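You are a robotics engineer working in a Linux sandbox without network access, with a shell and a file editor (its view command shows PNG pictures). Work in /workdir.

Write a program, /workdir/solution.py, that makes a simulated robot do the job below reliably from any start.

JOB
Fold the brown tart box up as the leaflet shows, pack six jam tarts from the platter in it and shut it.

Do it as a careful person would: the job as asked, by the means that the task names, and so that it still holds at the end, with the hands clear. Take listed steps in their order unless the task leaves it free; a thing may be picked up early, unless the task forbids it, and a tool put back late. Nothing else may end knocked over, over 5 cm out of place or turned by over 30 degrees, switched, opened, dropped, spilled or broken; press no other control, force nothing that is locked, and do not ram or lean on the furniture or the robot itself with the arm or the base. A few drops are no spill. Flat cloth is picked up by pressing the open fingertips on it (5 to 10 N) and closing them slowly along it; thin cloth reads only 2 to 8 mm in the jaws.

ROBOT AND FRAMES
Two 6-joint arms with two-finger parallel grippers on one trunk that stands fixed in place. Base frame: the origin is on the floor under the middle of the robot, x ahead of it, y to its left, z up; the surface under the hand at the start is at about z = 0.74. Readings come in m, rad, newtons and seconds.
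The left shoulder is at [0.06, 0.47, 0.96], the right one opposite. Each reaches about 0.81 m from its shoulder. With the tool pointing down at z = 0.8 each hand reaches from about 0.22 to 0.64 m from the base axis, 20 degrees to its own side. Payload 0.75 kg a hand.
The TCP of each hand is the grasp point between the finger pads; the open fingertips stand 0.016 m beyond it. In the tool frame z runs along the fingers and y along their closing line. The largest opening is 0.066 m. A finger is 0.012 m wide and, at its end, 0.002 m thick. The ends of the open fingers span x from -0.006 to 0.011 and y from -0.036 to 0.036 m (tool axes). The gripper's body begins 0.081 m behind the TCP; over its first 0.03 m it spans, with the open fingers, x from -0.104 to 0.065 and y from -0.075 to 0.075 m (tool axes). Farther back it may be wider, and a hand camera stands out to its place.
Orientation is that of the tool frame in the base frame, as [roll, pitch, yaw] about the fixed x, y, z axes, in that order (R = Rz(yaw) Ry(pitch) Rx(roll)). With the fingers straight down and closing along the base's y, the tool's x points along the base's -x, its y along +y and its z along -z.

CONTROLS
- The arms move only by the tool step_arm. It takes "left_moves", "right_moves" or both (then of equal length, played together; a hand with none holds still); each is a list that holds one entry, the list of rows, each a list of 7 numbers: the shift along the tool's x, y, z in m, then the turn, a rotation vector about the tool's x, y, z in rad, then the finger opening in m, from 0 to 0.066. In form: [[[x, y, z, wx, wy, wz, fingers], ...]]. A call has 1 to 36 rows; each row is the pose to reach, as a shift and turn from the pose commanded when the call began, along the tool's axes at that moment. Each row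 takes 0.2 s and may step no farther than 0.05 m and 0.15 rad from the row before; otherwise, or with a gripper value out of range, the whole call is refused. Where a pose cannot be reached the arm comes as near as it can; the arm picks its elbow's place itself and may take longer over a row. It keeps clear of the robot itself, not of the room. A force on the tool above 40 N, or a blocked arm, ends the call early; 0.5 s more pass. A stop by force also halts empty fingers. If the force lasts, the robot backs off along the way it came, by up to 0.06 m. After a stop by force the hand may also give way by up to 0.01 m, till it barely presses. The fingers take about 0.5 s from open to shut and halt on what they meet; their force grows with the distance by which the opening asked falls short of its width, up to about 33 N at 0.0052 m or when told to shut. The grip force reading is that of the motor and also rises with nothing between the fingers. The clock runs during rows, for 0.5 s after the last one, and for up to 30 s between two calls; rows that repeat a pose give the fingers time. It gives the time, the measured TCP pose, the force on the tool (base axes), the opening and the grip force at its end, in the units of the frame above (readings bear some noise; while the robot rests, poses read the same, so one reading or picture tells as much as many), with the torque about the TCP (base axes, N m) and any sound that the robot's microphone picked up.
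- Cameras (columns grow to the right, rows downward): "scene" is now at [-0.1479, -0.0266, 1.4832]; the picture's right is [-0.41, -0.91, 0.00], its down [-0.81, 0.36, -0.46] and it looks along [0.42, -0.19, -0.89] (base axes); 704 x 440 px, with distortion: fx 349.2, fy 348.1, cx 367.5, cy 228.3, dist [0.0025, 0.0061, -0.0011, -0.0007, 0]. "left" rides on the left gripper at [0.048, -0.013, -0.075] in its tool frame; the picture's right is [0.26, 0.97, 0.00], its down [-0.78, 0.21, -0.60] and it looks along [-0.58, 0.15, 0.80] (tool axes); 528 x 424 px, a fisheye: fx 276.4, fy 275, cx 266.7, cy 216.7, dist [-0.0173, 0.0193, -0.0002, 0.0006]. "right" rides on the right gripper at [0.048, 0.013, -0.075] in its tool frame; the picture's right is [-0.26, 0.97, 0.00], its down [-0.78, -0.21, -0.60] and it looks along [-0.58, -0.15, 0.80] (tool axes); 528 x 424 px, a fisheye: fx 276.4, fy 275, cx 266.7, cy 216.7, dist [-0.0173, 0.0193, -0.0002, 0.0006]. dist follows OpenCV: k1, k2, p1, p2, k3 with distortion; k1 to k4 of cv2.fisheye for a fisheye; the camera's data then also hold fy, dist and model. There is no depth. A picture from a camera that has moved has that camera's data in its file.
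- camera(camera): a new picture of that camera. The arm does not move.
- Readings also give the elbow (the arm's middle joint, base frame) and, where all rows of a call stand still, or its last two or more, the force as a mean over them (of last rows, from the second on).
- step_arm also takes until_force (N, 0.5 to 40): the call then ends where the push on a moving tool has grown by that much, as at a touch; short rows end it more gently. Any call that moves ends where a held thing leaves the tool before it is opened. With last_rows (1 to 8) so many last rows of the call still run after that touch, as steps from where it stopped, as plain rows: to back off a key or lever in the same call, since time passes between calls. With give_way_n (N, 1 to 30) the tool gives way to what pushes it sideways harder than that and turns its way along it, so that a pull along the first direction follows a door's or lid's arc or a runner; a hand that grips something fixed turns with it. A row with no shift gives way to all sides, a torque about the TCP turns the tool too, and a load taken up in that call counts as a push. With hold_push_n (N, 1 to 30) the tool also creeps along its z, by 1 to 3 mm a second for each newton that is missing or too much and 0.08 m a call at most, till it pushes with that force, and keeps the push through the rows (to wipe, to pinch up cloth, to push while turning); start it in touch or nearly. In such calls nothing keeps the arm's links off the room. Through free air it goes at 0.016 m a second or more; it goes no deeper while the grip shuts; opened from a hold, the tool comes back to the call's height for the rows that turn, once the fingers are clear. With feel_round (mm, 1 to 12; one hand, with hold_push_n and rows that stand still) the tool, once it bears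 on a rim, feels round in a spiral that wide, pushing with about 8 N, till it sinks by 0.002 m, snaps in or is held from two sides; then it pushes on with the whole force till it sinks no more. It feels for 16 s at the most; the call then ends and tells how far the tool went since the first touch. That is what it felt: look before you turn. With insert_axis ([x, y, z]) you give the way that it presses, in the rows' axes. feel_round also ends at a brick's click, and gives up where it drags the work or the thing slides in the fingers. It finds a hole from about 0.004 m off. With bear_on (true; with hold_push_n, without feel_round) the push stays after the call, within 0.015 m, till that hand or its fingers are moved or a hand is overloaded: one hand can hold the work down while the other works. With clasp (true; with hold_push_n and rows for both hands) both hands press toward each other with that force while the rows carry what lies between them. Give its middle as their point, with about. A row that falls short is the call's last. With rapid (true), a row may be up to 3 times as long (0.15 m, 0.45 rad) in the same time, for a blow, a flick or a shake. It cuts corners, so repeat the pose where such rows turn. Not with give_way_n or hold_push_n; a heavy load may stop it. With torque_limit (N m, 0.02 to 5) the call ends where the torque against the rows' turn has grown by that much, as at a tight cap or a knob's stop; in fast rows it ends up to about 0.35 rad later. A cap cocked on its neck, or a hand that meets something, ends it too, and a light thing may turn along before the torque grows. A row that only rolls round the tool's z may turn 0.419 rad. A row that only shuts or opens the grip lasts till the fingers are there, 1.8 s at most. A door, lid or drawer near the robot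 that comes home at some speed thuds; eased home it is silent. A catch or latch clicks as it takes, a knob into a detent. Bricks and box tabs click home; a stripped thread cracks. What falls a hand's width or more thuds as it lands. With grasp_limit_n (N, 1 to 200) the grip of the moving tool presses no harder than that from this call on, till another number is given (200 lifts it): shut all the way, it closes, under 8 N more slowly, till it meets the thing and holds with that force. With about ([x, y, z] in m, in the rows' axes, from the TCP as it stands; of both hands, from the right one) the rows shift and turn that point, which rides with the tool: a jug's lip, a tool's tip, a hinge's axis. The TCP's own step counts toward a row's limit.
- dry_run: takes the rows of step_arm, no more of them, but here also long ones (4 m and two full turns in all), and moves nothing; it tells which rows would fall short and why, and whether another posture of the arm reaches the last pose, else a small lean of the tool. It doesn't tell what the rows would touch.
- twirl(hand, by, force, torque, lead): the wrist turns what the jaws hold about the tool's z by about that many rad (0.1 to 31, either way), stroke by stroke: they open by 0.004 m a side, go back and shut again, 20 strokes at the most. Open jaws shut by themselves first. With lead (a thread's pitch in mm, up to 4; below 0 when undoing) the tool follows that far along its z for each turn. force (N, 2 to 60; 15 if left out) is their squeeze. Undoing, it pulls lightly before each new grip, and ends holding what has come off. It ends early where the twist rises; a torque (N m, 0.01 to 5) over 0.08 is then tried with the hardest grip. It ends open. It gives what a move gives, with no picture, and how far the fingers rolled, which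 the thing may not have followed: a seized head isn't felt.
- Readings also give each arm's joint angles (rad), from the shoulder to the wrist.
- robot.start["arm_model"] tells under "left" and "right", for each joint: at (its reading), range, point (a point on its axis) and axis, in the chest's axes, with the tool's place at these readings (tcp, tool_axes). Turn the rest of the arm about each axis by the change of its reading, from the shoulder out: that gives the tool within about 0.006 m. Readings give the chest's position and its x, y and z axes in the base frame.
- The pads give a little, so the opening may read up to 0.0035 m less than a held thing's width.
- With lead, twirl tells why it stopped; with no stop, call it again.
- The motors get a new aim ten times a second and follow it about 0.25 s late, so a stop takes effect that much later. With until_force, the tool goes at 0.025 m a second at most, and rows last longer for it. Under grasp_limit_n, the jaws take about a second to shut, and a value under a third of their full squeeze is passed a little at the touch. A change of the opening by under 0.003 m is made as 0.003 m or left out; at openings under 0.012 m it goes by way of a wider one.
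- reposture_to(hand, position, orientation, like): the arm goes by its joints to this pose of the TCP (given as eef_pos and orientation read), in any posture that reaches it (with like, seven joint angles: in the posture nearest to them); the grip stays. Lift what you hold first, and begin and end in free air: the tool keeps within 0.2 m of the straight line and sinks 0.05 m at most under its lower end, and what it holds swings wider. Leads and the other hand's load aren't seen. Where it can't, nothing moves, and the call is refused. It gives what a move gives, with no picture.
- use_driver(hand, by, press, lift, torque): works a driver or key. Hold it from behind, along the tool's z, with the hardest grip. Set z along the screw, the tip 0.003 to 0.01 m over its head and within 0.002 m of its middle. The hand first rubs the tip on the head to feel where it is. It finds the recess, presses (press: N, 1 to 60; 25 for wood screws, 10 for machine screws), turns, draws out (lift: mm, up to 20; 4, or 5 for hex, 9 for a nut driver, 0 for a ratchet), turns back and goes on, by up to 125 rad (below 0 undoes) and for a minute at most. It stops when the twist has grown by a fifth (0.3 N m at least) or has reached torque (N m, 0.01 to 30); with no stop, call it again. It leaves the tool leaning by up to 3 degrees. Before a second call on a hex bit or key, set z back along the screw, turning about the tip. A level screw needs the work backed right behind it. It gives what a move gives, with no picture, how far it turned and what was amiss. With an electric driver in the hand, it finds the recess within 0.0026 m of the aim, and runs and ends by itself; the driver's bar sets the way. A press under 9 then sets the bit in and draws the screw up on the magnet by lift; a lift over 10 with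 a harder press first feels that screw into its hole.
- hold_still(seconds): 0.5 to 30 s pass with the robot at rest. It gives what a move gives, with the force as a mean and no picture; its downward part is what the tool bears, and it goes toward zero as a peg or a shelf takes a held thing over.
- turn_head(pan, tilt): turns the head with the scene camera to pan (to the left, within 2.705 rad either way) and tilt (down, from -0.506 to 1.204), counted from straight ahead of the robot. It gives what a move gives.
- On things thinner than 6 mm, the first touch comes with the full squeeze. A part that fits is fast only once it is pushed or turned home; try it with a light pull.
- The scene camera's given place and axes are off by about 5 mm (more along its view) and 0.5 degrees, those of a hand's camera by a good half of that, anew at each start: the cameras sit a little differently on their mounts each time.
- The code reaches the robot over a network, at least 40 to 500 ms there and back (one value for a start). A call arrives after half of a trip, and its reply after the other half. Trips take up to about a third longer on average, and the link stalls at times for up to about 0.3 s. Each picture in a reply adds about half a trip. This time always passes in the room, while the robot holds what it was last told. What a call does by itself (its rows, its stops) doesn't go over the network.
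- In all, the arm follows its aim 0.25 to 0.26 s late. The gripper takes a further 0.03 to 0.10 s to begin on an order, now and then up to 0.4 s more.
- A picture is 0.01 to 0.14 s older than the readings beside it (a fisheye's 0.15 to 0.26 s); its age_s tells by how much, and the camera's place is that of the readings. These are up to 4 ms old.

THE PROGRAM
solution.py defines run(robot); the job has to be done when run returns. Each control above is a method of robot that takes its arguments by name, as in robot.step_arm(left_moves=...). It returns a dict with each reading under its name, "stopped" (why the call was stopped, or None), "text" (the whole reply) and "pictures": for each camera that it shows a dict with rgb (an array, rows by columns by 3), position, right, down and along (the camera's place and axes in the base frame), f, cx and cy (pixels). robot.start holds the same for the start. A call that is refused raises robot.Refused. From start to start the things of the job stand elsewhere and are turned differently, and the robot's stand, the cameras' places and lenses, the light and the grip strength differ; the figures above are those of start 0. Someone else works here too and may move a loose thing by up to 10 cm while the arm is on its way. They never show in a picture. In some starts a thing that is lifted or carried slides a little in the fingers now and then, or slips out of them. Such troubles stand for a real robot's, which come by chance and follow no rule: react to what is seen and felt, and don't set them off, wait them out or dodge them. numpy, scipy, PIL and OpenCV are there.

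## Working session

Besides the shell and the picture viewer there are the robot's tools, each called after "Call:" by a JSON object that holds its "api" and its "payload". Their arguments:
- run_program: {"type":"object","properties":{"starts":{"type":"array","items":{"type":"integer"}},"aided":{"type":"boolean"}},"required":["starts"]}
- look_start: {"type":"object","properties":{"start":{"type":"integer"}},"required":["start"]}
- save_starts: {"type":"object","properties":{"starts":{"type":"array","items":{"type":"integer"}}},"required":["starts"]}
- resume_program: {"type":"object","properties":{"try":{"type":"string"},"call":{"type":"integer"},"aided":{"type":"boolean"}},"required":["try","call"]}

Start 0 reads:
clock: 0.0
left_eef_pos: [0.3367, 0.108, 1.0379]
left_orientation: [3.122, -0.014, 3.138]
left_ft_force: [-0.4, -0.2, -0.4]
left_torque: [0.03, -0.01, 0.02]
left_grip_width: 0.066
left_gripper_force: 0.0
left_joint angles: [0.918, 0.358, 0.0, 1.154, 0.0, 1.653, 0.915]
left_elbow: [0.1579, 0.342, 1.22]
right_eef_pos: [0.2673, -0.1102, 1.0721]
right_orientation: [-3.124, -0.011, -3.136]
right_ft_force: [0.1, -0.1, 0.0]
right_torque: [-0.01, -0.01, 0.01]
right_grip_width: 0.066
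right_gripper_force: 0.1
right_joint angles: [1.047, 0.211, 0.0, 1.257, 0.002, 1.695, 1.042]
right_elbow: [0.1199, -0.3649, 1.241]
chest position: [0.0, -0.0, 0.96]
chest axes: [[1.0, 0.0, 0.0], [0.0, 1.0, 0.0], [0.0, 0.0, 1.0]]
head pan, tilt: [-0.422, 1.098]
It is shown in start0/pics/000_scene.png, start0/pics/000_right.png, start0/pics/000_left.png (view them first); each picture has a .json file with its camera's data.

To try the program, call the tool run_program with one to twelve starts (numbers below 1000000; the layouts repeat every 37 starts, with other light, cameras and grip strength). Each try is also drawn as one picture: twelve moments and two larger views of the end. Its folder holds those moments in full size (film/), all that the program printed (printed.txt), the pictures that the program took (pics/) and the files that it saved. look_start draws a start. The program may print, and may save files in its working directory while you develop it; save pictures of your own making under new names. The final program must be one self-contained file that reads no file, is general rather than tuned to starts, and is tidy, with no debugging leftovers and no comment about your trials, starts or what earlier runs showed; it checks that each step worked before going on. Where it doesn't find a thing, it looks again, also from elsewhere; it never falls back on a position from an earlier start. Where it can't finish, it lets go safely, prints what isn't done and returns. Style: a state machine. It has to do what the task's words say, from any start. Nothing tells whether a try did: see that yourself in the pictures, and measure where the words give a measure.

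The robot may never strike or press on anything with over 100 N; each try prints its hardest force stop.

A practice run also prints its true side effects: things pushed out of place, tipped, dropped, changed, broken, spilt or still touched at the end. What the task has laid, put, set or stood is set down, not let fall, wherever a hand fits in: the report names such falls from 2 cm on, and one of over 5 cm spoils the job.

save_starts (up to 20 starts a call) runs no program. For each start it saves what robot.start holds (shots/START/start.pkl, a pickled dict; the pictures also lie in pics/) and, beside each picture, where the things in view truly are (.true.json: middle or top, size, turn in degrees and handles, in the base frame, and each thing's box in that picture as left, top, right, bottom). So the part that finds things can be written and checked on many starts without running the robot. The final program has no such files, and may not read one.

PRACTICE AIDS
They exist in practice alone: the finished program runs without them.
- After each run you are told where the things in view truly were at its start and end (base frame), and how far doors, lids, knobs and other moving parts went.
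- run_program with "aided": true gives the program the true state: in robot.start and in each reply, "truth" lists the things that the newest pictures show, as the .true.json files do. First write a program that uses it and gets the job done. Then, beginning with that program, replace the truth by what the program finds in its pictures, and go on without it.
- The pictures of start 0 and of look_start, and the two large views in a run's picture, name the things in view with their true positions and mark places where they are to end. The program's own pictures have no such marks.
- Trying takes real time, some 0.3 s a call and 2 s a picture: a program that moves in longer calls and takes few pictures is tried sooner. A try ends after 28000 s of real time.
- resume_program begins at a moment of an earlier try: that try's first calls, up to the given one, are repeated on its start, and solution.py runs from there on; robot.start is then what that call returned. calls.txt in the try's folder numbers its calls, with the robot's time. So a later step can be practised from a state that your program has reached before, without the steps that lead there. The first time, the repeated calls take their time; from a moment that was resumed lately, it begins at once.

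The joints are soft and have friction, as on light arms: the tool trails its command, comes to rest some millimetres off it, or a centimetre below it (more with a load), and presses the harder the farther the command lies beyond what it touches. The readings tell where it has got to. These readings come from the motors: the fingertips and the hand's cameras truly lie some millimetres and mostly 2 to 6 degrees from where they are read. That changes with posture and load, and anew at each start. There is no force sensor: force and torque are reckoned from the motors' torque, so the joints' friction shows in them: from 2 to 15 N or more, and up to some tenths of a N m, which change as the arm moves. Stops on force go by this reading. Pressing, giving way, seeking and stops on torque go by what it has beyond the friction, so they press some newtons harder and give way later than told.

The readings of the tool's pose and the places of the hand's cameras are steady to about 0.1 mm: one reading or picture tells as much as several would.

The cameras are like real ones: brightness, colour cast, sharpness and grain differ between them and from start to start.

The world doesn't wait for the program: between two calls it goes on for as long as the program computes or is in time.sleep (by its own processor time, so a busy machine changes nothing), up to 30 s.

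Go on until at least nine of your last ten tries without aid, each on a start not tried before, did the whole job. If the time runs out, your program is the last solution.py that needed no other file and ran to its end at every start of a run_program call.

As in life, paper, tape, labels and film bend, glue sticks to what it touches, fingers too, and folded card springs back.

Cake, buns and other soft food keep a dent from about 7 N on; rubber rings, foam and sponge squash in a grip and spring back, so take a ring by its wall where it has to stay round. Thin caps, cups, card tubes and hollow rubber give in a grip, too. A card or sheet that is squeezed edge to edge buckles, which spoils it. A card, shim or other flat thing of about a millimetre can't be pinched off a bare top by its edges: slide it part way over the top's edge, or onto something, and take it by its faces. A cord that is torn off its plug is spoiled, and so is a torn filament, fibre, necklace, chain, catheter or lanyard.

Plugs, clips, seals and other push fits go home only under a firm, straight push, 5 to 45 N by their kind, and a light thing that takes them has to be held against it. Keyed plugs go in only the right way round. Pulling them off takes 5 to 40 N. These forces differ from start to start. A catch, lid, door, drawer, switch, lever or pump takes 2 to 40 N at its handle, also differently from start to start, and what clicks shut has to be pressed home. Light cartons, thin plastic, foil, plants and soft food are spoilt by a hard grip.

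```bash
cd /workdir; ls -laR . | head -60; for f in start0/pics/*.json; do echo $f; cat $f; echo; done; nproc; free -g; python3 -V
```

```text
.:
total 16
drwxr-xr-x  4 agent agent 4096 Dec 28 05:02 .
drwxr-xr-x 22 root  root  4096 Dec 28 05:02 ..
drwxr-xr-x  2 agent agent 4096 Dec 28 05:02 pics
drwxr-xr-x  3 agent agent 4096 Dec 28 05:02 start0

./pics:
total 8
drwxr-xr-x 2 agent agent 4096 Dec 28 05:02 .
drwxr-xr-x 4 agent agent 4096 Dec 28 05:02 ..

./start0:
total 12
drwxr-xr-x 3 agent agent 4096 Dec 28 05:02 .
drwxr-xr-x 4 agent agent 4096 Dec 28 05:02 ..
drwxr-xr-x 2 agent agent 4096 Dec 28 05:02 pics

./start0/pics:
total 1076
drwxr-xr-x 2 agent agent   4096 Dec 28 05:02 .
drwxr-xr-x 3 agent agent   4096 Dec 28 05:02 ..
-rw-r--r-- 1 agent agent    273 Jan  1  1970 000_left.json
-rw-r--r-- 1 agent agent 301697 Jan  1  1970 000_left.png
-rw-r--r-- 1 agent agent    277 Jan  1  1970 000_right.json
-rw-r--r-- 1 agent agent 304120 Jan  1  1970 000_right.png
-rw-r--r-- 1 agent agent    280 Jan  1  1970 000_scene.json
-rw-r--r-- 1 agent agent 470408 Jan  1  1970 000_scene.png
start0/pics/000_left.json
{"position": [0.2898, 0.094, 1.113], "right": [-0.2521, 0.9675, 0.0232], "down": [0.7852, 0.1905, 0.5893], "along": [0.5656, 0.1667, -0.8076], "f": 276.4, "cx": 266.7, "cy": 216.7, "fy": 275.0, "dist": [-0.0173, 0.0193, -0.0002, 0.0006], "model": "fisheye", "age_s": 0.161}
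start0/pics/000_right.json
{"position": [0.2195, -0.0954, 1.1464], "right": [0.2508, 0.9678, -0.0181], "down": [0.7834, -0.192, 0.5912], "along": [0.5687, -0.1625, -0.8063], "f": 276.4, "cx": 266.7, "cy": 216.7, "fy": 275.0, "dist": [-0.0173, 0.0193, -0.0002, 0.0006], "model": "fisheye", "age_s": 0.219}
start0/pics/000_scene.json
{"position": [-0.1479, -0.0266, 1.4832], "right": [-0.4096, -0.9123, 0.0], "down": [-0.8121, 0.3646, -0.4555], "along": [0.4155, -0.1866, -0.8902], "f": 349.2, "cx": 367.5, "cy": 228.3, "fy": 348.1, "dist": [0.0025, 0.0061, -0.0011, -0.0007, 0], "model": "radial", "age_s": 0.042}
2
               total        used        free      shared  buff/cache   available
Mem:               3           0           3           0           0           3
Swap:              0           0           0
Python 3.13.15
```

View /workdir/start0/pics/000_scene.png

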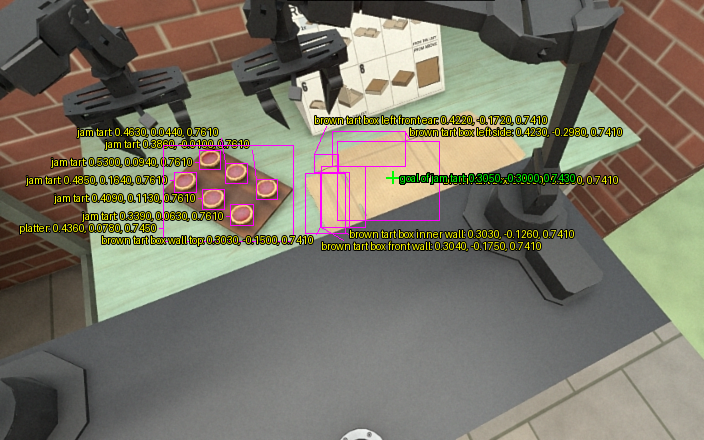

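View /workdir/start0/pics/000_left.png

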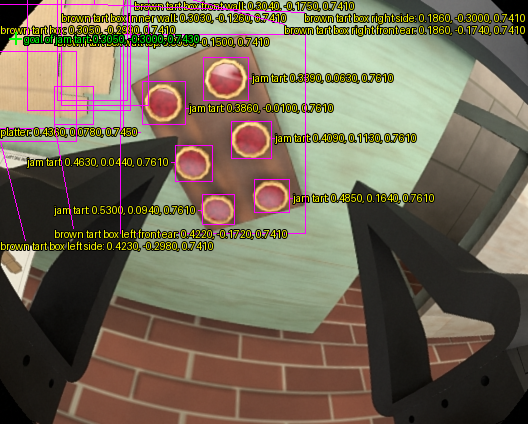

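View /workdir/start0/pics/000_right.png

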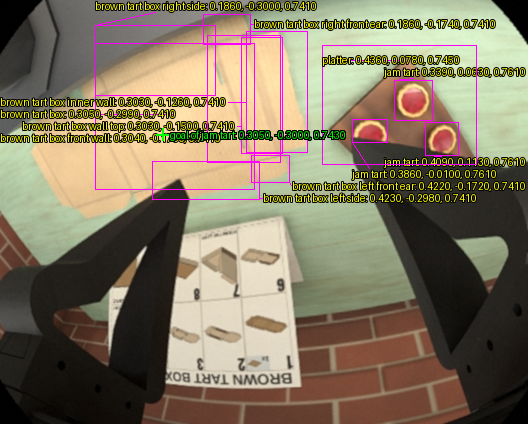

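Call:
{"api": "save_starts", "payload": {"starts": [0,1,2,3,4,5,6,7,8,9,10,11,12,13,14,15,16,17,18,19]}}

```text
shots/0: start.pkl, pics/000_scene.true.json, pics/000_right.true.json, pics/000_left.true.json
shots/1: start.pkl, pics/000_scene.true.json, pics/000_right.true.json, pics/000_left.true.json
shots/2: start.pkl, pics/000_scene.true.json, pics/000_right.true.json, pics/000_left.true.json
shots/3: start.pkl, pics/000_scene.true.json, pics/000_right.true.json, pics/000_left.true.json
shots/4: start.pkl, pics/000_scene.true.json, pics/000_right.true.json, pics/000_left.true.json
shots/5: start.pkl, pics/000_scene.true.json, pics/000_right.true.json, pics/000_left.true.json
shots/6: start.pkl, pics/000_scene.true.json, pics/000_right.true.json, pics/000_left.true.json
shots/7: start.pkl, pics/000_scene.true.json, pics/000_right.true.json, pics/000_left.true.json
shots/8: start.pkl, pics/000_scene.true.json, pics/000_right.true.json, pics/000_left.true.json
shots/9: start.pkl, pics/000_scene.true.json, pics/000_right.true.json, pics/000_left.true.json
shots/10: start.pkl, pics/000_scene.true.json, pics/000_right.true.json, pics/000_left.true.json
shots/11: start.pkl, pics/000_scene.true.json, pics/000_right.true.json, pics/000_left.true.json
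shots/12: start.pkl, pics/000_scene.true.json, pics/000_right.true.json, pics/000_left.true.json
shots/13: start.pkl, pics/000_scene.true.json, pics/000_right.true.json, pics/000_left.true.json
shots/14: start.pkl, pics/000_scene.true.json, pics/000_right.true.json, pics/000_left.true.json
shots/15: start.pkl, pics/000_scene.true.json, pics/000_right.true.json, pics/000_left.true.json
shots/16: start.pkl, pics/000_scene.true.json, pics/000_right.true.json, pics/000_left.true.json
shots/17: start.pkl, pics/000_scene.true.json, pics/000_right.true.json, pics/000_left.true.json
shots/18: start.pkl, pics/000_scene.true.json, pics/000_right.true.json, pics/000_left.true.json
shots/19: start.pkl, pics/000_scene.true.json, pics/000_right.true.json, pics/000_left.true.json
```

Call:
{"api": "save_starts", "payload": {"starts": [20,21,22,23,24,25,26,27,28,29,30,31,32,33,34,35,36]}}

```text
shots/20: start.pkl, pics/000_scene.true.json, pics/000_right.true.json, pics/000_left.true.json
shots/21: start.pkl, pics/000_scene.true.json, pics/000_right.true.json, pics/000_left.true.json
shots/22: start.pkl, pics/000_scene.true.json, pics/000_right.true.json, pics/000_left.true.json
shots/23: start.pkl, pics/000_scene.true.json, pics/000_right.true.json, pics/000_left.true.json
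shots/24: start.pkl, pics/000_scene.true.json, pics/000_right.true.json, pics/000_left.true.json
shots/25: start.pkl, pics/000_scene.true.json, pics/000_right.true.json, pics/000_left.true.json
shots/26: start.pkl, pics/000_scene.true.json, pics/000_right.true.json, pics/000_left.true.json
shots/27: start.pkl, pics/000_scene.true.json, pics/000_right.true.json, pics/000_left.true.json
shots/28: start.pkl, pics/000_scene.true.json, pics/000_right.true.json, pics/000_left.true.json
shots/29: start.pkl, pics/000_scene.true.json, pics/000_right.true.json, pics/000_left.true.json
shots/30: start.pkl, pics/000_scene.true.json, pics/000_right.true.json, pics/000_left.true.json
shots/31: start.pkl, pics/000_scene.true.json, pics/000_right.true.json, pics/000_left.true.json
shots/32: start.pkl, pics/000_scene.true.json, pics/000_right.true.json, pics/000_left.true.json
shots/33: start.pkl, pics/000_scene.true.json, pics/000_right.true.json, pics/000_left.true.json
shots/34: start.pkl, pics/000_scene.true.json, pics/000_right.true.json, pics/000_left.true.json
shots/35: start.pkl, pics/000_scene.true.json, pics/000_right.true.json, pics/000_left.true.json
shots/36: start.pkl, pics/000_scene.true.json, pics/000_right.true.json, pics/000_left.true.json
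```

```bash
cd /workdir; ls -R shots/0; cat shots/0/pics/000_scene.true.json; echo; python3 -c "
import pickle
s=pickle.load(open('shots/0/start.pkl','rb'))
for k,v in s.items():
    if k=='pictures':
        for c,p in v.items(): print(c,{a:(b if a!='rgb' else b.shape) for a,b in p.items()})
    else: print(k,repr(v))
"; pip list 2>/dev/null
```

```text
shots/0:
pics
start.pkl

shots/0/pics:
000_left.json
000_left.png
000_left.true.json
000_right.json
000_right.png
000_right.true.json
000_scene.json
000_scene.png
000_scene.true.json
{"time_s": 0.0, "things": [{"name": "brown tart box", "centre": [0.305, -0.299, 0.741], "size": [0.193, 0.203, 0.003], "yaw": -180.0, "tilt": 0, "foot_top_z": [0.74, 0.743], "box": [337, 141, 439, 220]}, {"name": "jam tart", "centre": [0.485, 0.164, 0.761], "size": [0.05, 0.05, 0.021], "yaw": 160.0, "tilt": 0, "foot_top_z": [0.75, 0.771], "box": [174, 172, 196, 192]}, {"name": "brown tart box inside", "top": [0.305, -0.3, 0.743], "size": [0.166, 0.166], "yaw": -180.0}, {"name": "jam tart", "centre": [0.409, 0.113, 0.761], "size": [0.05, 0.05, 0.021], "yaw": 147.0, "tilt": 0, "foot_top_z": [0.75, 0.771], "box": [202, 189, 224, 209]}, {"name": "jam tart", "centre": [0.386, -0.01, 0.761], "size": [0.05, 0.05, 0.021], "yaw": -154.0, "tilt": 0, "foot_top_z": [0.75, 0.771], "box": [256, 179, 277, 199]}, {"name": "jam tart", "centre": [0.53, 0.094, 0.761], "size": [0.05, 0.05, 0.021], "yaw": 172.0, "tilt": 0, "foot_top_z": [0.75, 0.771], "box": [199, 150, 220, 169]}, {"name": "jam tart", "centre": [0.339, 0.063, 0.761], "size": [0.05, 0.05, 0.021], "yaw": 170.0, "tilt": 0, "foot_top_z": [0.75, 0.771], "box": [230, 204, 253, 225]}, {"name": "jam tart", "centre": [0.463, 0.044, 0.761], "size": [0.05, 0.05, 0.021], "yaw": 130.0, "tilt": 0, "foot_top_z":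 [0.75, 0.771], "box": [225, 163, 247, 183]}, {"name": "platter", "centre": [0.436, 0.078, 0.745], "size": [0.17, 0.27, 0.01], "yaw": 125.0, "tilt": 0, "foot_top_z": [0.74, 0.75], "box": [163, 145, 293, 241]}, {"name": "brown tart box inner wall", "centre": [0.303, -0.126, 0.741], "handles": [[0.303, -0.113, 0.741]], "moves": "turns", "axis": [1.0, 0.01, 0.0], "pivot": [0.303, -0.147, 0.741], "now": 0.0, "shut_open": [90.0, 0.0], "box": [305, 173, 345, 233]}, {"name": "brown tart box wall top", "centre": [0.303, -0.15, 0.741], "moves": "turns", "axis": [1.0, 0.01, 0.0], "pivot": [0.303, -0.154, 0.741], "now": 0.0, "shut_open": [90.0, 0.0], "box": [320, 172, 349, 227]}, {"name": "brown tart box front wall", "centre": [0.304, -0.175, 0.741], "moves": "turns", "axis": [1.0, 0.01, 0.0], "pivot": [0.304, -0.197, 0.741], "now": -0.0, "shut_open": [90.0, 0.0], "box": [321, 166, 365, 227]}, {"name": "brown tart box right front ear", "centre": [0.186, -0.174, 0.741], "handles": [[0.19, -0.153, 0.741]], "moves": "turns", "axis": [1.0, 0.01, 0.0], "pivot": [0.185, -0.201, 0.741], "now": 0.0, "shut_open": [90.0, 0.0]}, {"name": "brown tart box left front ear", "centre": [0.422, -0.172, 0.741], "handles": [[0.413, -0.151, 0.741]], "moves": "turns", "axis": [1.0, 0.01, 0.0], "pivot": [0.423, -0.199, 0.741], "now": 0.0, "shut_open": [90.0, 0.0], "box": [314, 154, 338, 172]}, {"name": "brown tart box right side", "centre": [0.186, -0.3, 0.741], "moves": "turns", "axis": [-0.01, 1.0, 0.0], "pivot": [0.208, -0.299, 0.741], "now": 0.0, "shut_open": [90.0, 0.0]}, {"name": "brown tart box left side", "centre": [0.423, -0.298, 0.741], "moves": "turns", "axis": [0.01, -1.0, 0.0], "pivot": [0.401, -0.298, 0.741], "now": 0.0, "shut_open": [90.0, 0.0], "box": [332, 131, 405, 166]}]}
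stopped None
text 'clock: 0.0\nleft_eef_pos: [0.3367, 0.108, 1.0379]\nleft_orientation: [3.122, -0.014, 3.138]\nleft_ft_force: [-0.4, -0.2, -0.4]\nleft_torque: [0.03, -0.01, 0.02]\nleft_grip_width: 0.066\nleft_gripper_force: 0.0\nleft_joint angles: [0.918, 0.358, 0.0, 1.154, 0.0, 1.653, 0.915]\nleft_elbow: [0.1579, 0.342, 1.22]\nright_eef_pos: [0.2673, -0.1102, 1.0721]\nright_orientation: [-3.124, -0.011, -3.136]\nright_ft_force: [0.1, -0.1, 0.0]\nright_torque: [-0.01, -0.01, 0.01]\nright_grip_width: 0.066\nright_gripper_force: 0.1\nright_joint angles: [1.047, 0.211, 0.0, 1.257, 0.002, 1.695, 1.042]\nright_elbow: [0.1199, -0.3649, 1.241]\nchest position: [0.0, -0.0, 0.96]\nchest axes: [[1.0, 0.0, 0.0], [0.0, 1.0, 0.0], [0.0, 0.0, 1.0]]\nhead pan, tilt: [-0.422, 1.098]'
clock 0.0
left_eef_pos [0.3367, 0.108, 1.0379]
left_orientation [3.122, -0.014, 3.138]
left_ft_force [-0.4, -0.2, -0.4]
left_torque [0.03, -0.01, 0.02]
left_grip_width 0.066
left_gripper_force 0.0
left_joint angles [0.918, 0.358, 0.0, 1.154, 0.0, 1.653, 0.915]
left_elbow [0.1579, 0.342, 1.22]
right_eef_pos [0.2673, -0.1102, 1.0721]
right_orientation [-3.124, -0.011, -3.136]
right_ft_force [0.1, -0.1, 0.0]
right_torque [-0.01, -0.01, 0.01]
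right_grip_width 0.066
right_gripper_force 0.1
right_joint angles [1.047, 0.211, 0.0, 1.257, 0.002, 1.695, 1.042]
right_elbow [0.1199, -0.3649, 1.241]
chest position [0.0, -0.0, 0.96]
chest axes [[1.0, 0.0, 0.0], [0.0, 1.0, 0.0], [0.0, 0.0, 1.0]]
head pan, tilt [-0.422, 1.098]
scene {'position': array([-0.1479, -0.0266,  1.4832]), 'right': array([-0.4096, -0.9123,  0.    ]), 'down': array([-0.8121,  0.3646, -0.4555]), 'along': array([ 0.4155, -0.1866, -0.8902]), 'f': 349.2, 'cx': 367.5, 'cy': 228.3, 'fy': 348.1, 'dist': array([ 0.0025,  0.0061, -0.0011, -0.0007,  0.    ]), 'model': 'radial', 'age_s': 0.042, 'rgb': (440, 704, 3)}
right {'position': array([ 0.2195, -0.0954,  1.1464]), 'right': array([ 0.2508,  0.9678, -0.0181]), 'down': array([ 0.7834, -0.192 ,  0.5912]), 'along': array([ 0.5687, -0.1625, -0.8063]), 'f': 276.4, 'cx': 266.7, 'cy': 216.7, 'fy': 275.0, 'dist': array([-0.0173,  0.0193, -0.0002,  0.0006]), 'model': 'fisheye', 'age_s': 0.219, 'rgb': (424, 528, 3)}
left {'position': array([0.2898, 0.094 , 1.113 ]), 'right': array([-0.2521,  0.9675,  0.0232]), 'down': array([0.7852, 0.1905, 0.5893]), 'along': array([ 0.5656,  0.1667, -0.8076]), 'f': 276.4, 'cx': 266.7, 'cy': 216.7, 'fy': 275.0, 'dist': array([-0.0173,  0.0193, -0.0002,  0.0006]), 'model': 'fisheye', 'age_s': 0.161, 'rgb': (424, 528, 3)}
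arm_model {'left': {'at': [0.91822, 0.35814, 0.0, 1.15436, 0.00087, 1.65335, 0.91403], 'range': [[-3.05433, 3.05433], [-1.81514, 1.22173], [0.0, 0.0], [0.03491, 3.10669], [-3.05433, 3.05433], [-1.8326, 2.19911], [-3.05433, 3.05433]], 'point': [[0.06, 0.47, -0.0481], [0.06, 0.47, 0.0], [0.06, 0.47, 0.0], [0.1577, 0.3422, 0.2601], [0.279, 0.1835, 0.2718], [0.3396, 0.1042, 0.2776], [0.338, 0.1062, 0.1729]], 'axis': [[0.0, 0.0, -1.0], [0.7945, 0.6073, 0.0], [0.0, 0.0, 0.0], [0.7945, 0.6073, 0.0], [-0.6062, 0.7931, -0.0584], [0.7945, 0.6072, -0.0009], [0.0153, -0.0186, 0.9997]], 'slides': [False, False, False, False, False, False, False], 'tcp': [0.3366, 0.1079, 0.0779], 'tool_axes': [[-0.9999, 0.0033, 0.0146], [0.0036, 0.9998, 0.0185], [-0.0145, 0.0186, -0.9997]]}, 'right': {'at': [1.04772, 0.21118, 0.0, 1.25629, 0.0014, 1.69524, 1.04161], 'range': [[-3.05433, 3.05433], [-1.81514, 1.22173], [0.0, 0.0], [0.03491, 3.10669], [-3.05433, 3.05433], [-1.8326, 2.19911], [-3.05433, 3.05433]], 'point': [[0.06, -0.47, -0.048], [0.06, -0.47, 0.0], [0.06, -0.47, 0.0], [0.1205, -0.3651, 0.2809], [0.2199, -0.1927, 0.3015], [0.2695, -0.1066, 0.3118], [0.2683, -0.1084, 0.2071]], 'axis': [[0.0, 0.0, 1.0], [-0.8663, 0.4995, 0.0], [0.0, 0.0, 0.0], [-0.8663, 0.4995, 0.0], [0.4968, 0.8617, 0.1032], [-0.8664, 0.4994, 0.0014], [-0.0117, -0.0175, -0.9998]], 'slides': [False, False, False, False, False, False, False], 'tcp': [0.2673, -0.1101, 0.1121], 'tool_axes': [[-0.9999, -0.0055, 0.011], [-0.0057, 0.9998, -0.0174], [-0.0109, -0.0175, -0.9998]]}}
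```

```bash
cd /workdir; python3 -c "
from PIL import Image
ims=[Image.open(f'shots/{i}/pics/000_scene.png') for i in range(12)]
W=Image.new('RGB',(704*3,440*4))
for i,im in enumerate(ims): W.paste(im,(704*(i%3),440*(i//3)))
W.save('/tmp/m.png')
"
```

```text
(no output)
```

View /tmp/m.png

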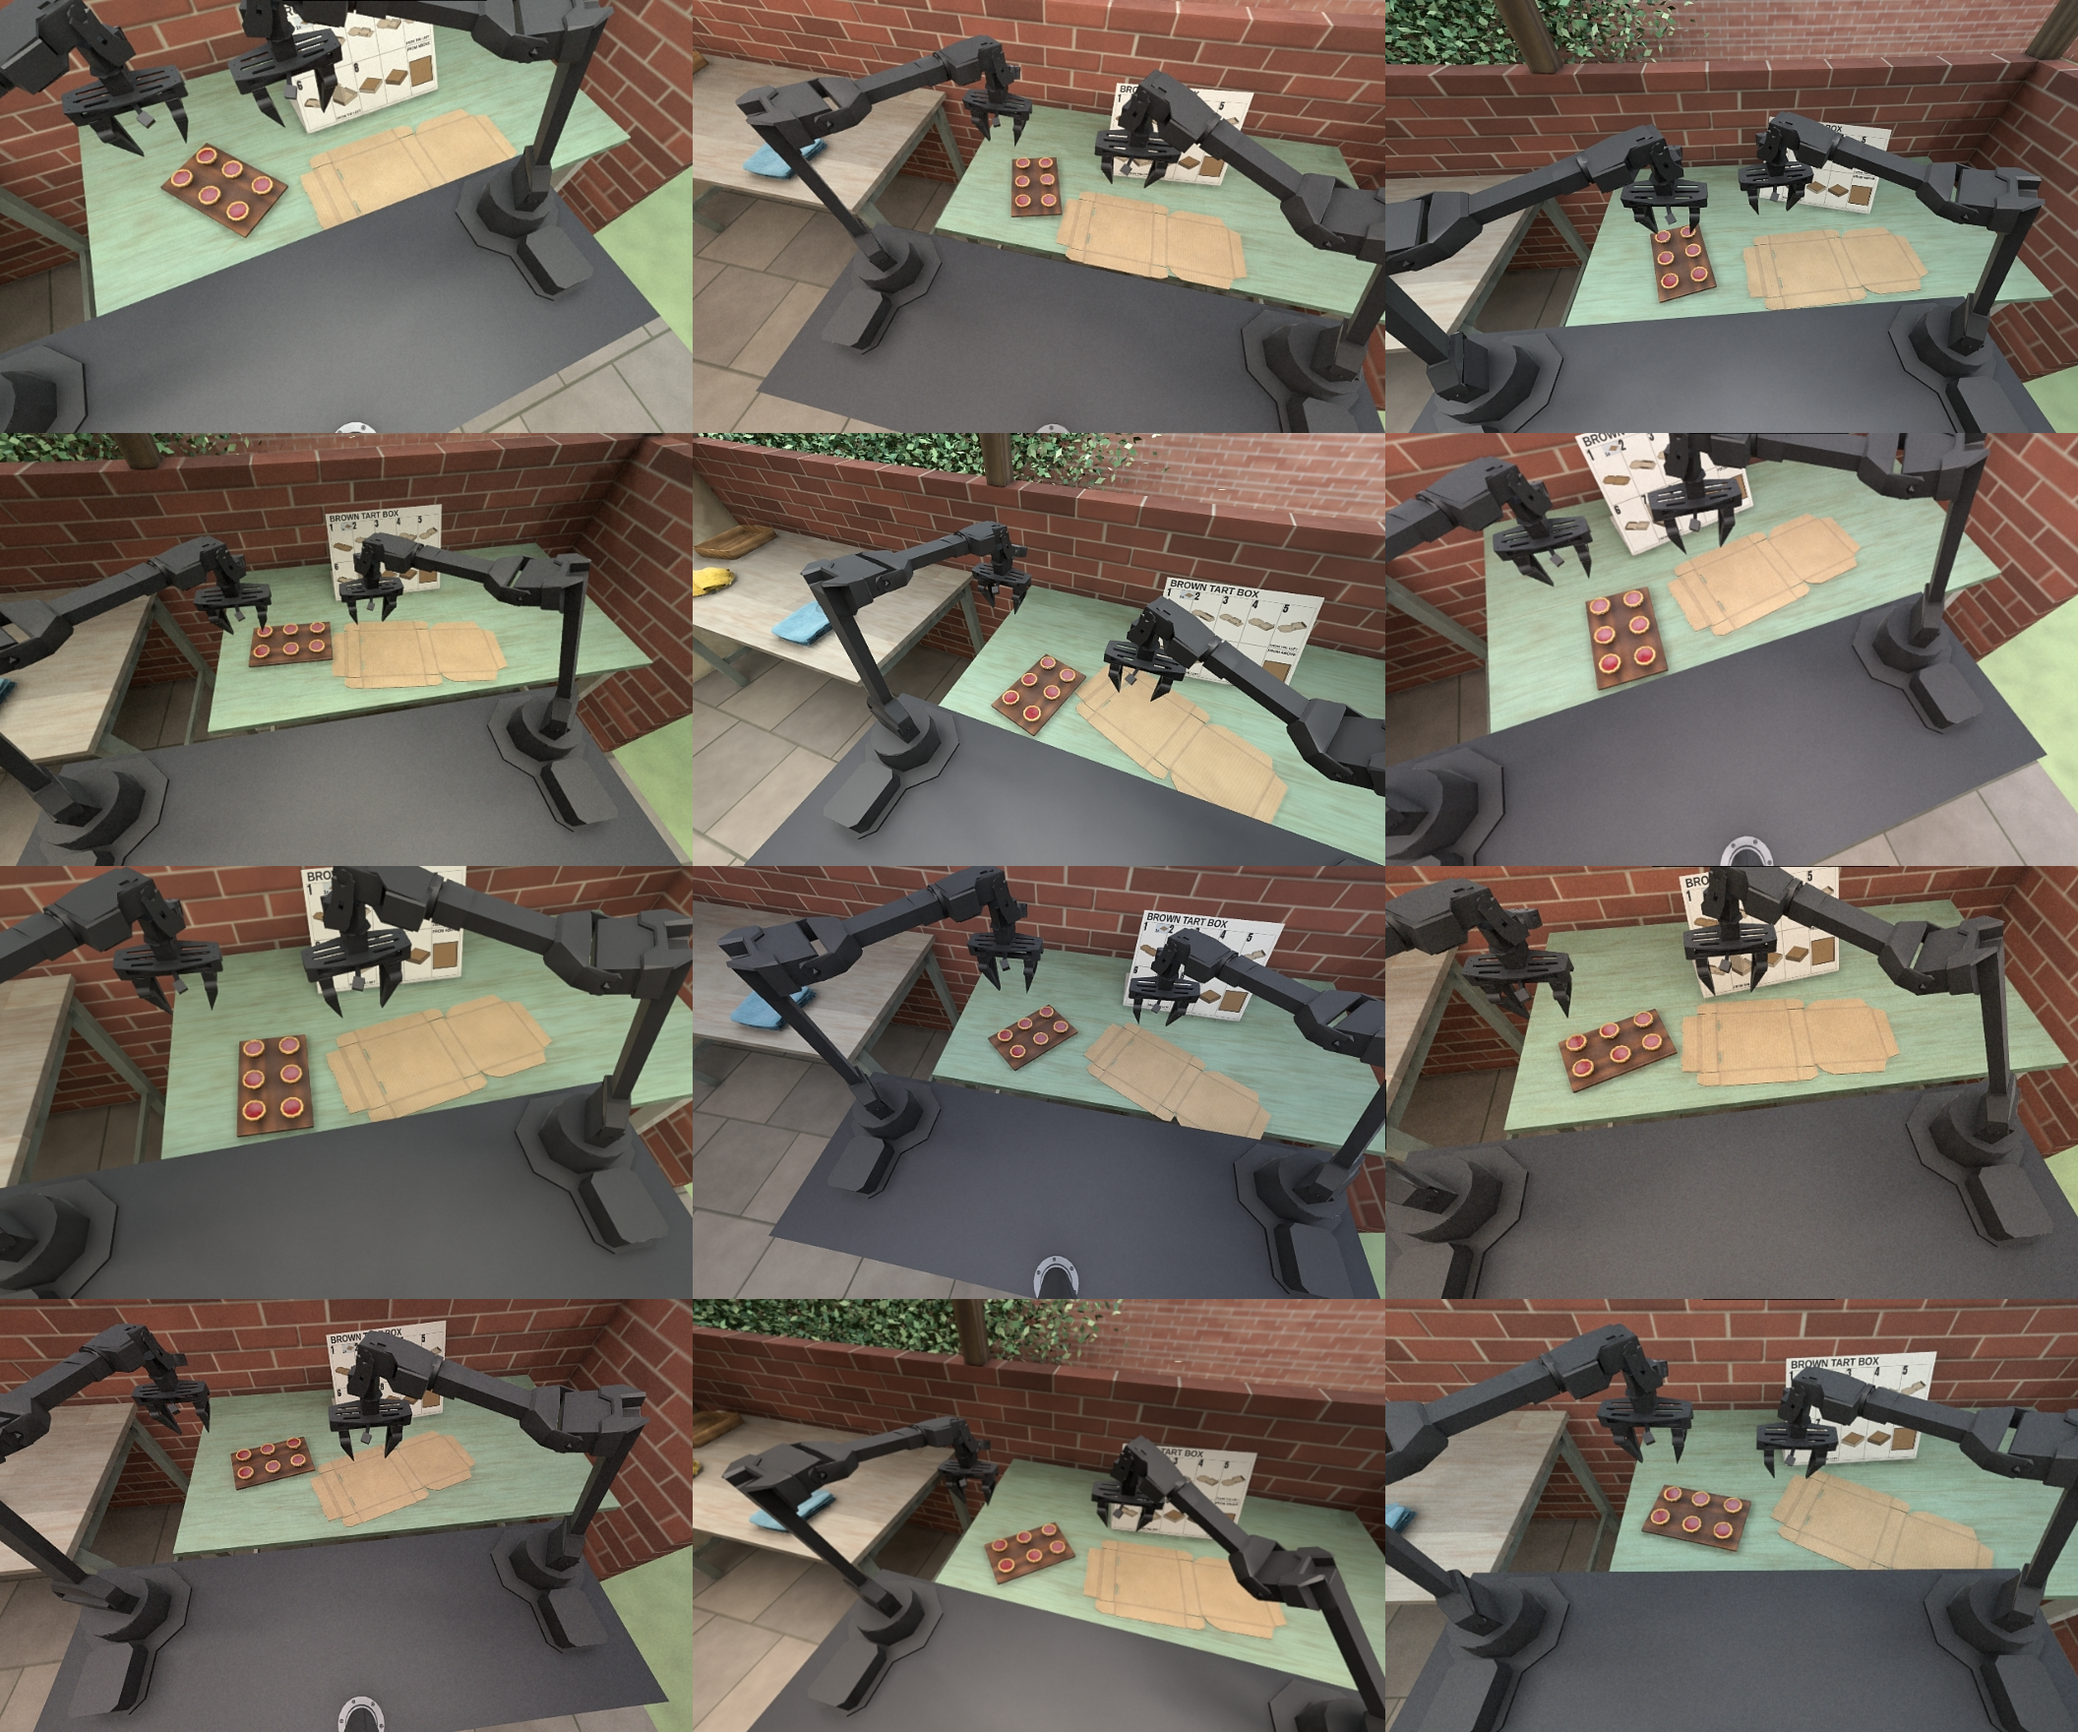

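```bash
cd /workdir; python3 -c "
import json,pickle
for i in range(37):
    T={}
    tarts=[]
    for c in ['scene','left','right']:
        for t in json.load(open(f'shots/{i}/pics/000_{c}.true.json'))['things']:
            if t['name']=='jam tart':
                if t['centre'] not in [x['centre'] for x in tarts]: tarts.append(t)
            else: T[t['name']]=t
    s=pickle.load(open(f'shots/{i}/start.pkl','rb'))
    b=T.get('brown tart box');p=T.get('platter')
    print(i,b and (b['centre'],b['size'],b['yaw']),p and (p['centre'],p['size'],p['yaw']),len(tarts),tarts[0]['size'],s['pictures']['scene']['position'],s['pictures']['scene']['f'],len(T), s['arm_model']['left']['point'][1])
    if i==1:
        for k,v in T.items(): print('   ',v)
"
```

```text
0 ([0.305, -0.299, 0.741], [0.193, 0.203, 0.003], -180.0) ([0.436, 0.078, 0.745], [0.17, 0.27, 0.01], 125.0) 6 [0.05, 0.05, 0.021] [-0.1479 -0.0266  1.4832] 349.2 10 [0.06, 0.47, 0.0]
1 ([0.371, -0.089, 0.741], [0.193, 0.203, 0.003], 180.0) ([0.496, 0.228, 0.745], [0.17, 0.27, 0.01], 107.0) 6 [0.05, 0.05, 0.021] [-0.1363  0.0165  1.4909] 280.6 10 [0.06, 0.47, 0.0]
    {'name': 'brown tart box', 'centre': [0.371, -0.089, 0.741], 'size': [0.193, 0.203, 0.003], 'yaw': 180.0, 'tilt': 0, 'foot_top_z': [0.74, 0.743], 'box': [175, 40, 343, 182]}
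    {'name': 'brown tart box inside', 'top': [0.371, -0.091, 0.743], 'size': [0.166, 0.166], 'yaw': 180.0}
    {'name': 'platter', 'centre': [0.496, 0.228, 0.745], 'size': [0.17, 0.27, 0.01], 'yaw': 107.0, 'tilt': 0, 'foot_top_z': [0.74, 0.75], 'box': [387, 50, 502, 173]}
    {'name': 'brown tart box right side', 'centre': [0.253, -0.089, 0.741], 'moves': 'turns', 'axis': [0.0, 1.0, 0.0], 'pivot': [0.275, -0.089, 0.741], 'now': 0.0, 'shut_open': [90.0, 0.0], 'box': [170, 11, 324, 77]}
    {'name': 'brown tart box right front ear', 'centre': [0.254, 0.037, 0.741], 'handles': [[0.258, 0.057, 0.741]], 'moves': 'turns', 'axis': [1.0, 0.0, 0.0], 'pivot': [0.253, 0.009, 0.741], 'now': 0.0, 'shut_open': [90.0, 0.0], 'box': [313, 6, 362, 43]}
    {'name': 'brown tart box front wall', 'centre': [0.372, 0.034, 0.741], 'moves': 'turns', 'axis': [1.0, 0.0, 0.0], 'pivot': [0.372, 0.013, 0.741], 'now': -0.0, 'shut_open': [90.0, 0.0], 'box': [322, 31, 368, 161]}
    {'name': 'brown tart box inner wall', 'centre': [0.372, 0.084, 0.741], 'handles': [[0.372, 0.097, 0.741]], 'moves': 'turns', 'axis': [1.0, 0.0, 0.0], 'pivot': [0.372, 0.062, 0.741], 'now': 0.0, 'shut_open': [90.0, 0.0], 'box': [357, 32, 406, 150]}
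    {'name': 'brown tart box wall top', 'centre': [0.372, 0.059, 0.741], 'moves': 'turns', 'axis': [1.0, 0.0, 0.0], 'pivot': [0.372, 0.056, 0.741], 'now': 0.0, 'shut_open': [90.0, 0.0], 'box': [354, 37, 372, 145]}
    {'name': 'brown tart box right back ear', 'centre': [0.253, -0.211, 0.741], 'handles': [[0.257, -0.229, 0.741]], 'moves': 'turns', 'axis': [-1.0, 0.0, 0.0], 'pivot': [0.252, -0.187, 0.741], 'now': 0.0, 'shut_open': [90.0, 0.0], 'box': [145, 49, 187, 86]}
    {'name': 'brown tart box back wall', 'centre': [0.371, -0.212, 0.741], 'moves': 'turns', 'axis': [-1.0, 0.0, 0.0], 'pivot': [0.371, -0.191, 0.741], 'now': -0.0, 'shut_open': [90.0, 0.0], 'box': [148, 72, 228, 187]}
2 ([0.364, -0.248, 0.741], [0.193, 0.203, 0.003], -178.0) ([0.419, 0.152, 0.745], [0.17, 0.27, 0.01], 104.0) 6 [0.05, 0.05, 0.021] [-0.1258 -0.0068  1.5026] 287.8 10 [0.06, 0.47, 0.0]
3 ([0.439, -0.214, 0.742], [0.193, 0.203, 0.003], 173.0) ([0.529, 0.111, 0.745], [0.17, 0.27, 0.01], -3.0) 6 [0.05, 0.05, 0.021] [-0.1317 -0.013   1.4955] 290.6 10 [0.06, 0.47, 0.0]
4 ([0.413, -0.037, 0.741], [0.193, 0.203, 0.003], 155.0) ([0.38, 0.277, 0.745], [0.17, 0.27, 0.01], 74.0) 6 [0.05, 0.05, 0.021] [-0.1302  0.0298  1.504 ] 299.5 10 [0.06, 0.47, 0.0]
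5 ([0.441, -0.23, 0.741], [0.193, 0.203, 0.003], -170.0) ([0.373, 0.117, 0.745], [0.17, 0.27, 0.01], -92.0) 6 [0.05, 0.05, 0.021] [-0.1475 -0.0227  1.4821] 332.1 10 [0.06, 0.47, 0.0]
6 ([0.374, -0.242, 0.741], [0.193, 0.203, 0.003], -170.0) ([0.373, 0.097, 0.745], [0.17, 0.27, 0.01], -93.0) 6 [0.05, 0.05, 0.021] [-0.1378 -0.0136  1.4887] 376.4 10 [0.06, 0.47, 0.0]
7 ([0.412, -0.185, 0.741], [0.193, 0.203, 0.003], 153.0) None 6 [0.05, 0.05, 0.021] [-0.1411  0.0127  1.4852] 275.8 10 [0.06, 0.47, 0.0]
8 ([0.434, -0.112, 0.741], [0.193, 0.203, 0.003], 176.0) ([0.451, 0.251, 0.745], [0.17, 0.27, 0.01], 19.0) 6 [0.05, 0.05, 0.021] [-0.1396 -0.0085  1.486 ] 353.6 10 [0.06, 0.47, 0.0]
9 ([0.449, -0.116, 0.741], [0.193, 0.203, 0.003], -163.0) ([0.572, 0.224, 0.745], [0.17, 0.27, 0.01], -168.0) 6 [0.05, 0.05, 0.021] [-0.1393 -0.0079  1.4862] 279.4 10 [0.06, 0.47, 0.0]
10 ([0.401, -0.143, 0.741], [0.193, 0.203, 0.003], -176.0) ([0.411, 0.252, 0.745], [0.17, 0.27, 0.01], 39.0) 6 [0.05, 0.05, 0.021] [-0.1279  0.0214  1.5033] 284.2 10 [0.06, 0.47, 0.0]
11 ([0.378, -0.281, 0.741], [0.193, 0.203, 0.003], 152.0) ([0.391, 0.136, 0.745], [0.17, 0.27, 0.01], 166.0) 6 [0.05, 0.05, 0.021] [-1.3380e-01 -2.0000e-04  1.4917e+00] 329.5 10 [0.06, 0.47, 0.0]
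12 ([0.381, -0.302, 0.741], [0.193, 0.203, 0.003], 146.0) ([0.382, 0.152, 0.745], [0.17, 0.27, 0.01], -27.0) 6 [0.05, 0.05, 0.021] [-0.1337 -0.0152  1.4936] 307.4 9 [0.06, 0.47, 0.0]
13 ([0.477, -0.269, 0.741], [0.193, 0.203, 0.003], -162.0) ([0.407, 0.123, 0.745], [0.17, 0.27, 0.01], 155.0) 6 [0.05, 0.05, 0.021] [-0.1223 -0.0044  1.5082] 348.5 9 [0.06, 0.47, 0.0]
14 ([0.318, -0.251, 0.741], [0.193, 0.203, 0.003], -172.0) ([0.446, 0.104, 0.745], [0.17, 0.27, 0.01], 113.0) 6 [0.05, 0.05, 0.021] [-0.1309 -0.0212  1.4989] 344.1 10 [0.06, 0.47, 0.0]
15 ([0.397, -0.21, 0.741], [0.193, 0.203, 0.003], -179.0) ([0.447, 0.147, 0.745], [0.17, 0.27, 0.01], -23.0) 6 [0.05, 0.05, 0.021] [-0.1407 -0.0206  1.4875] 307.7 10 [0.06, 0.47, 0.0]
16 ([0.334, -0.12, 0.741], [0.193, 0.203, 0.003], -170.0) ([0.44, 0.183, 0.745], [0.17, 0.27, 0.01], -142.0) 6 [0.05, 0.05, 0.021] [-0.1418 -0.0069  1.4838] 325.7 10 [0.06, 0.47, 0.0]
17 ([0.438, -0.087, 0.741], [0.193, 0.203, 0.003], 179.0) ([0.461, 0.245, 0.745], [0.17, 0.27, 0.01], 116.0) 6 [0.05, 0.05, 0.021] [-0.1336  0.0364  1.5034] 298.0 10 [0.06, 0.47, 0.0]
18 ([0.349, -0.063, 0.741], [0.193, 0.203, 0.003], 173.0) ([0.395, 0.3, 0.745], [0.17, 0.27, 0.01], -43.0) 6 [0.05, 0.05, 0.021] [-0.1407  0.0337  1.493 ] 271.8 10 [0.06, 0.47, 0.0]
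19 ([0.352, -0.292, 0.741], [0.193, 0.203, 0.003], 176.0) ([0.377, 0.077, 0.745], [0.17, 0.27, 0.01], -82.0) 6 [0.05, 0.05, 0.021] [-0.1297 -0.0266  1.5032] 278.9 10 [0.06, 0.47, 0.0]
20 ([0.408, -0.183, 0.741], [0.193, 0.203, 0.003], 149.0) ([0.405, 0.191, 0.745], [0.17, 0.27, 0.01], -123.0) 6 [0.05, 0.05, 0.021] [-0.1349  0.0033  1.4904] 354.1 10 [0.06, 0.47, 0.0]
21 ([0.304, -0.181, 0.741], [0.193, 0.203, 0.003], -175.0) ([0.426, 0.153, 0.745], [0.17, 0.27, 0.01], 60.0) 6 [0.05, 0.05, 0.021] [-0.142   0.0059  1.4835] 306.9 10 [0.06, 0.47, 0.0]
22 ([0.427, -0.218, 0.741], [0.193, 0.203, 0.003], -175.0) ([0.472, 0.122, 0.745], [0.17, 0.27, 0.01], -103.0) 6 [0.05, 0.05, 0.021] [-0.1273 -0.0054  1.5003] 338.1 10 [0.06, 0.47, 0.0]
23 ([0.5, -0.221, 0.741], [0.193, 0.203, 0.003], -168.0) ([0.521, 0.212, 0.745], [0.17, 0.27, 0.01], -107.0) 6 [0.05, 0.05, 0.021] [-0.1217 -0.0092  1.5102] 335.8 9 [0.06, 0.47, 0.0]
24 ([0.538, -0.243, 0.741], [0.193, 0.203, 0.003], 172.0) ([0.51, 0.211, 0.745], [0.17, 0.27, 0.01], 76.0) 6 [0.05, 0.05, 0.021] [-0.1337 -0.0211  1.4953] 273.3 10 [0.06, 0.47, 0.0]
25 ([0.36, -0.2, 0.742], [0.193, 0.203, 0.003], -177.0) ([0.377, 0.156, 0.745], [0.17, 0.27, 0.01], 44.0) 6 [0.05, 0.05, 0.021] [-0.1407  0.0095  1.4851] 378.4 10 [0.06, 0.47, 0.0]
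26 ([0.441, -0.124, 0.741], [0.193, 0.203, 0.003], 153.0) ([0.419, 0.175, 0.745], [0.17, 0.27, 0.01], 99.0) 6 [0.05, 0.05, 0.021] [-0.1284 -0.0253  1.5043] 281.7 10 [0.06, 0.47, 0.0]
27 ([0.338, -0.246, 0.741], [0.193, 0.203, 0.003], 149.0) ([0.374, 0.214, 0.745], [0.17, 0.27, 0.01], 175.0) 6 [0.05, 0.05, 0.021] [-0.13   -0.0146  1.4981] 299.8 10 [0.06, 0.47, 0.0]
28 ([0.495, -0.284, 0.741], [0.193, 0.203, 0.003], -163.0) ([0.463, 0.144, 0.745], [0.17, 0.27, 0.01], -40.0) 6 [0.05, 0.05, 0.021] [-0.1414 -0.0197  1.4866] 307.6 10 [0.06, 0.47, 0.0]
29 ([0.397, -0.112, 0.741], [0.193, 0.203, 0.003], 157.0) ([0.509, 0.29, 0.745], [0.17, 0.27, 0.01], 114.0) 6 [0.05, 0.05, 0.021] [-0.1389  0.0249  1.4908] 281.7 10 [0.06, 0.47, 0.0]
30 ([0.443, -0.324, 0.741], [0.193, 0.203, 0.003], 177.0) ([0.394, 0.074, 0.745], [0.17, 0.27, 0.01], 105.0) 6 [0.05, 0.05, 0.021] [-0.1324 -0.0256  1.4988] 271.0 10 [0.06, 0.47, 0.0]
31 ([0.377, -0.086, 0.741], [0.193, 0.203, 0.003], 156.0) None 6 [0.05, 0.05, 0.021] [-0.1423  0.0043  1.4831] 359.3 10 [0.06, 0.47, 0.0]
32 ([0.312, -0.268, 0.741], [0.193, 0.203, 0.003], 149.0) ([0.365, 0.174, 0.745], [0.17, 0.27, 0.01], -26.0) 6 [0.05, 0.05, 0.021] [-0.1477 -0.0231  1.482 ] 303.6 10 [0.06, 0.47, 0.0]
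33 ([0.311, -0.258, 0.741], [0.193, 0.203, 0.003], 159.0) ([0.387, 0.119, 0.745], [0.17, 0.27, 0.01], 40.0) 6 [0.05, 0.05, 0.021] [-0.132   0.0063  1.4942] 381.0 10 [0.06, 0.47, 0.0]
34 ([0.297, -0.303, 0.741], [0.193, 0.203, 0.003], -174.0) ([0.414, 0.157, 0.745], [0.17, 0.27, 0.01], -144.0) 6 [0.05, 0.05, 0.021] [-0.1272  0.0048  1.5004] 284.7 10 [0.06, 0.47, 0.0]
35 ([0.487, -0.226, 0.741], [0.193, 0.203, 0.003], 163.0) ([0.56, 0.139, 0.745], [0.17, 0.27, 0.01], 130.0) 6 [0.05, 0.05, 0.021] [-0.1303  0.0094  1.4967] 341.7 10 [0.06, 0.47, 0.0]
36 ([0.422, -0.278, 0.741], [0.193, 0.203, 0.003], 157.0) ([0.454, 0.099, 0.745], [0.17, 0.27, 0.01], -75.0) 6 [0.05, 0.05, 0.021] [-0.1303 -0.0171  1.4983] 334.4 10 [0.06, 0.47, 0.0]
```

Call:
{"api": "look_start", "payload": {"start": 8}}

```text
clock: 0.0
left_eef_pos: [0.3374, 0.2868, 1.0115]
left_orientation: [3.129, -0.018, 3.14]
left_ft_force: [0.0, 0.4, -0.2]
left_torque: [-0.01, -0.05, 0.0]
left_grip_width: 0.0661
left_gripper_force: 0.1
left_joint angles: [0.585, -0.059, 0.0, 1.805, 0.0, 1.419, 0.581]
left_elbow: [0.0941, 0.4469, 1.263]
right_eef_pos: [0.3479, -0.0512, 1.0214]
right_orientation: [-3.122, -0.014, -3.135]
right_ft_force: [-0.6, -0.2, 0.7]
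right_torque: [-0.03, -0.03, 0.03]
right_grip_width: 0.0661
right_gripper_force: 0.1
right_joint angles: [0.969, 0.59, 0.0, 0.831, 0.0, 1.745, 0.96]
right_elbow: [0.183, -0.2918, 1.176]
chest position: [0.0001, -0.0001, 0.9601]
chest axes: [[1.0, 0.0004, 0.0], [-0.0004, 1.0, 0.0], [0.0, 0.0, 1.0]]
head pan, tilt: [-0.124, 1.054]
pictures: runs/003_start8/pics/000_scene.png, runs/003_start8/pics/000_right.png, runs/003_start8/pics/000_left.png
```

```bash
cd /workdir; mkdir -p dev; cat > dev/base.py <<'EOF'
import numpy as np, cv2, time, pickle, json
from scipy.spatial.transform import Rotation as Rot
np.set_printoptions(precision=4, suppress=True, linewidth=200)
def rpy(o): return Rot.from_euler('xyz', o).as_matrix()
def rv(v): return Rot.from_rotvec(v).as_matrix()
def torv(R): return Rot.from_matrix(R).as_rotvec()
def unit(v):
    v=np.asarray(v,float); return v/np.linalg.norm(v)
def frame(z,y):
    z=unit(z); y=np.asarray(y,float); y=unit(y-z*(y@z)); return np.column_stack([np.cross(y,z),y,z])
class Rig:
    def __init__(s,robot):
        s.r=robot; s.last=robot.start
        s.cmd={h:s.meas(h) for h in('left','right')}
        s.grip={h:robot.start[h+'_grip_width'] for h in('left','right')}
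    def meas(s,h): return np.array(s.last[h+'_eef_pos'],float), rpy(s.last[h+'_orientation'])
    def go(s,v=0.04,w=0.12,hold=0,kw=None,**t):
        n=1
        for h,(p,R,g) in t.items():
            p0,R0=s.cmd[h]
            n=max(n,int(np.ceil(np.linalg.norm(np.array(p)-p0)/v)),int(np.ceil(np.linalg.norm(torv(R0.T@R))/w)))
        a={}
        for h,(p,R,g) in t.items():
            p0,R0=s.cmd[h]; g=min(0.066,s.grip[h] if g is None else g)
            rows=[list(map(float,[*(R0.T@(np.array(p)-p0)*k/n),*(torv(R0.T@R)*k/n),g])) for k in range(1,n+1)]
            rows+= [rows[-1]]*hold
            a[h+'_moves']=[rows]; s.cmd[h]=(np.array(p,float),R); s.grip[h]=g
        s.last=s.r.step_arm(**a,**(kw or {}))
        return s.last
EOF
cat dev/base.py > solution.py; cat >> solution.py <<'EOF'
def run(robot):
    g=Rig(robot)
    print(robot.start.get('truth'))
    D=frame([0,0,-1],[0,1,0])
    r=g.go(left=([0.3,0.45,1.05],D,None),right=([0.32,-0.25,1.0],frame([0.9,0,-0.4],[0,1,0]),None))
    print(r['text']); print(r.keys()); print(r['pictures'].keys())
    r=robot.camera(camera='right'); print(r['text']); print(r.keys())
    print(r.get('truth'))
    r=robot.camera(camera='scene')
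    r=g.go(right=([0.45,-0.25,0.92],frame([0.98,0,0.1],[0,1,0]),None))
    print(r['text'])
    r=robot.camera(camera='right')
    r=g.go(right=([0.35,-0.7,1.1],D,None))
    print(r['text'])
    r=robot.camera(camera='scene')
    print(r.get('truth'))
EOF
```

```text
(no output)
```

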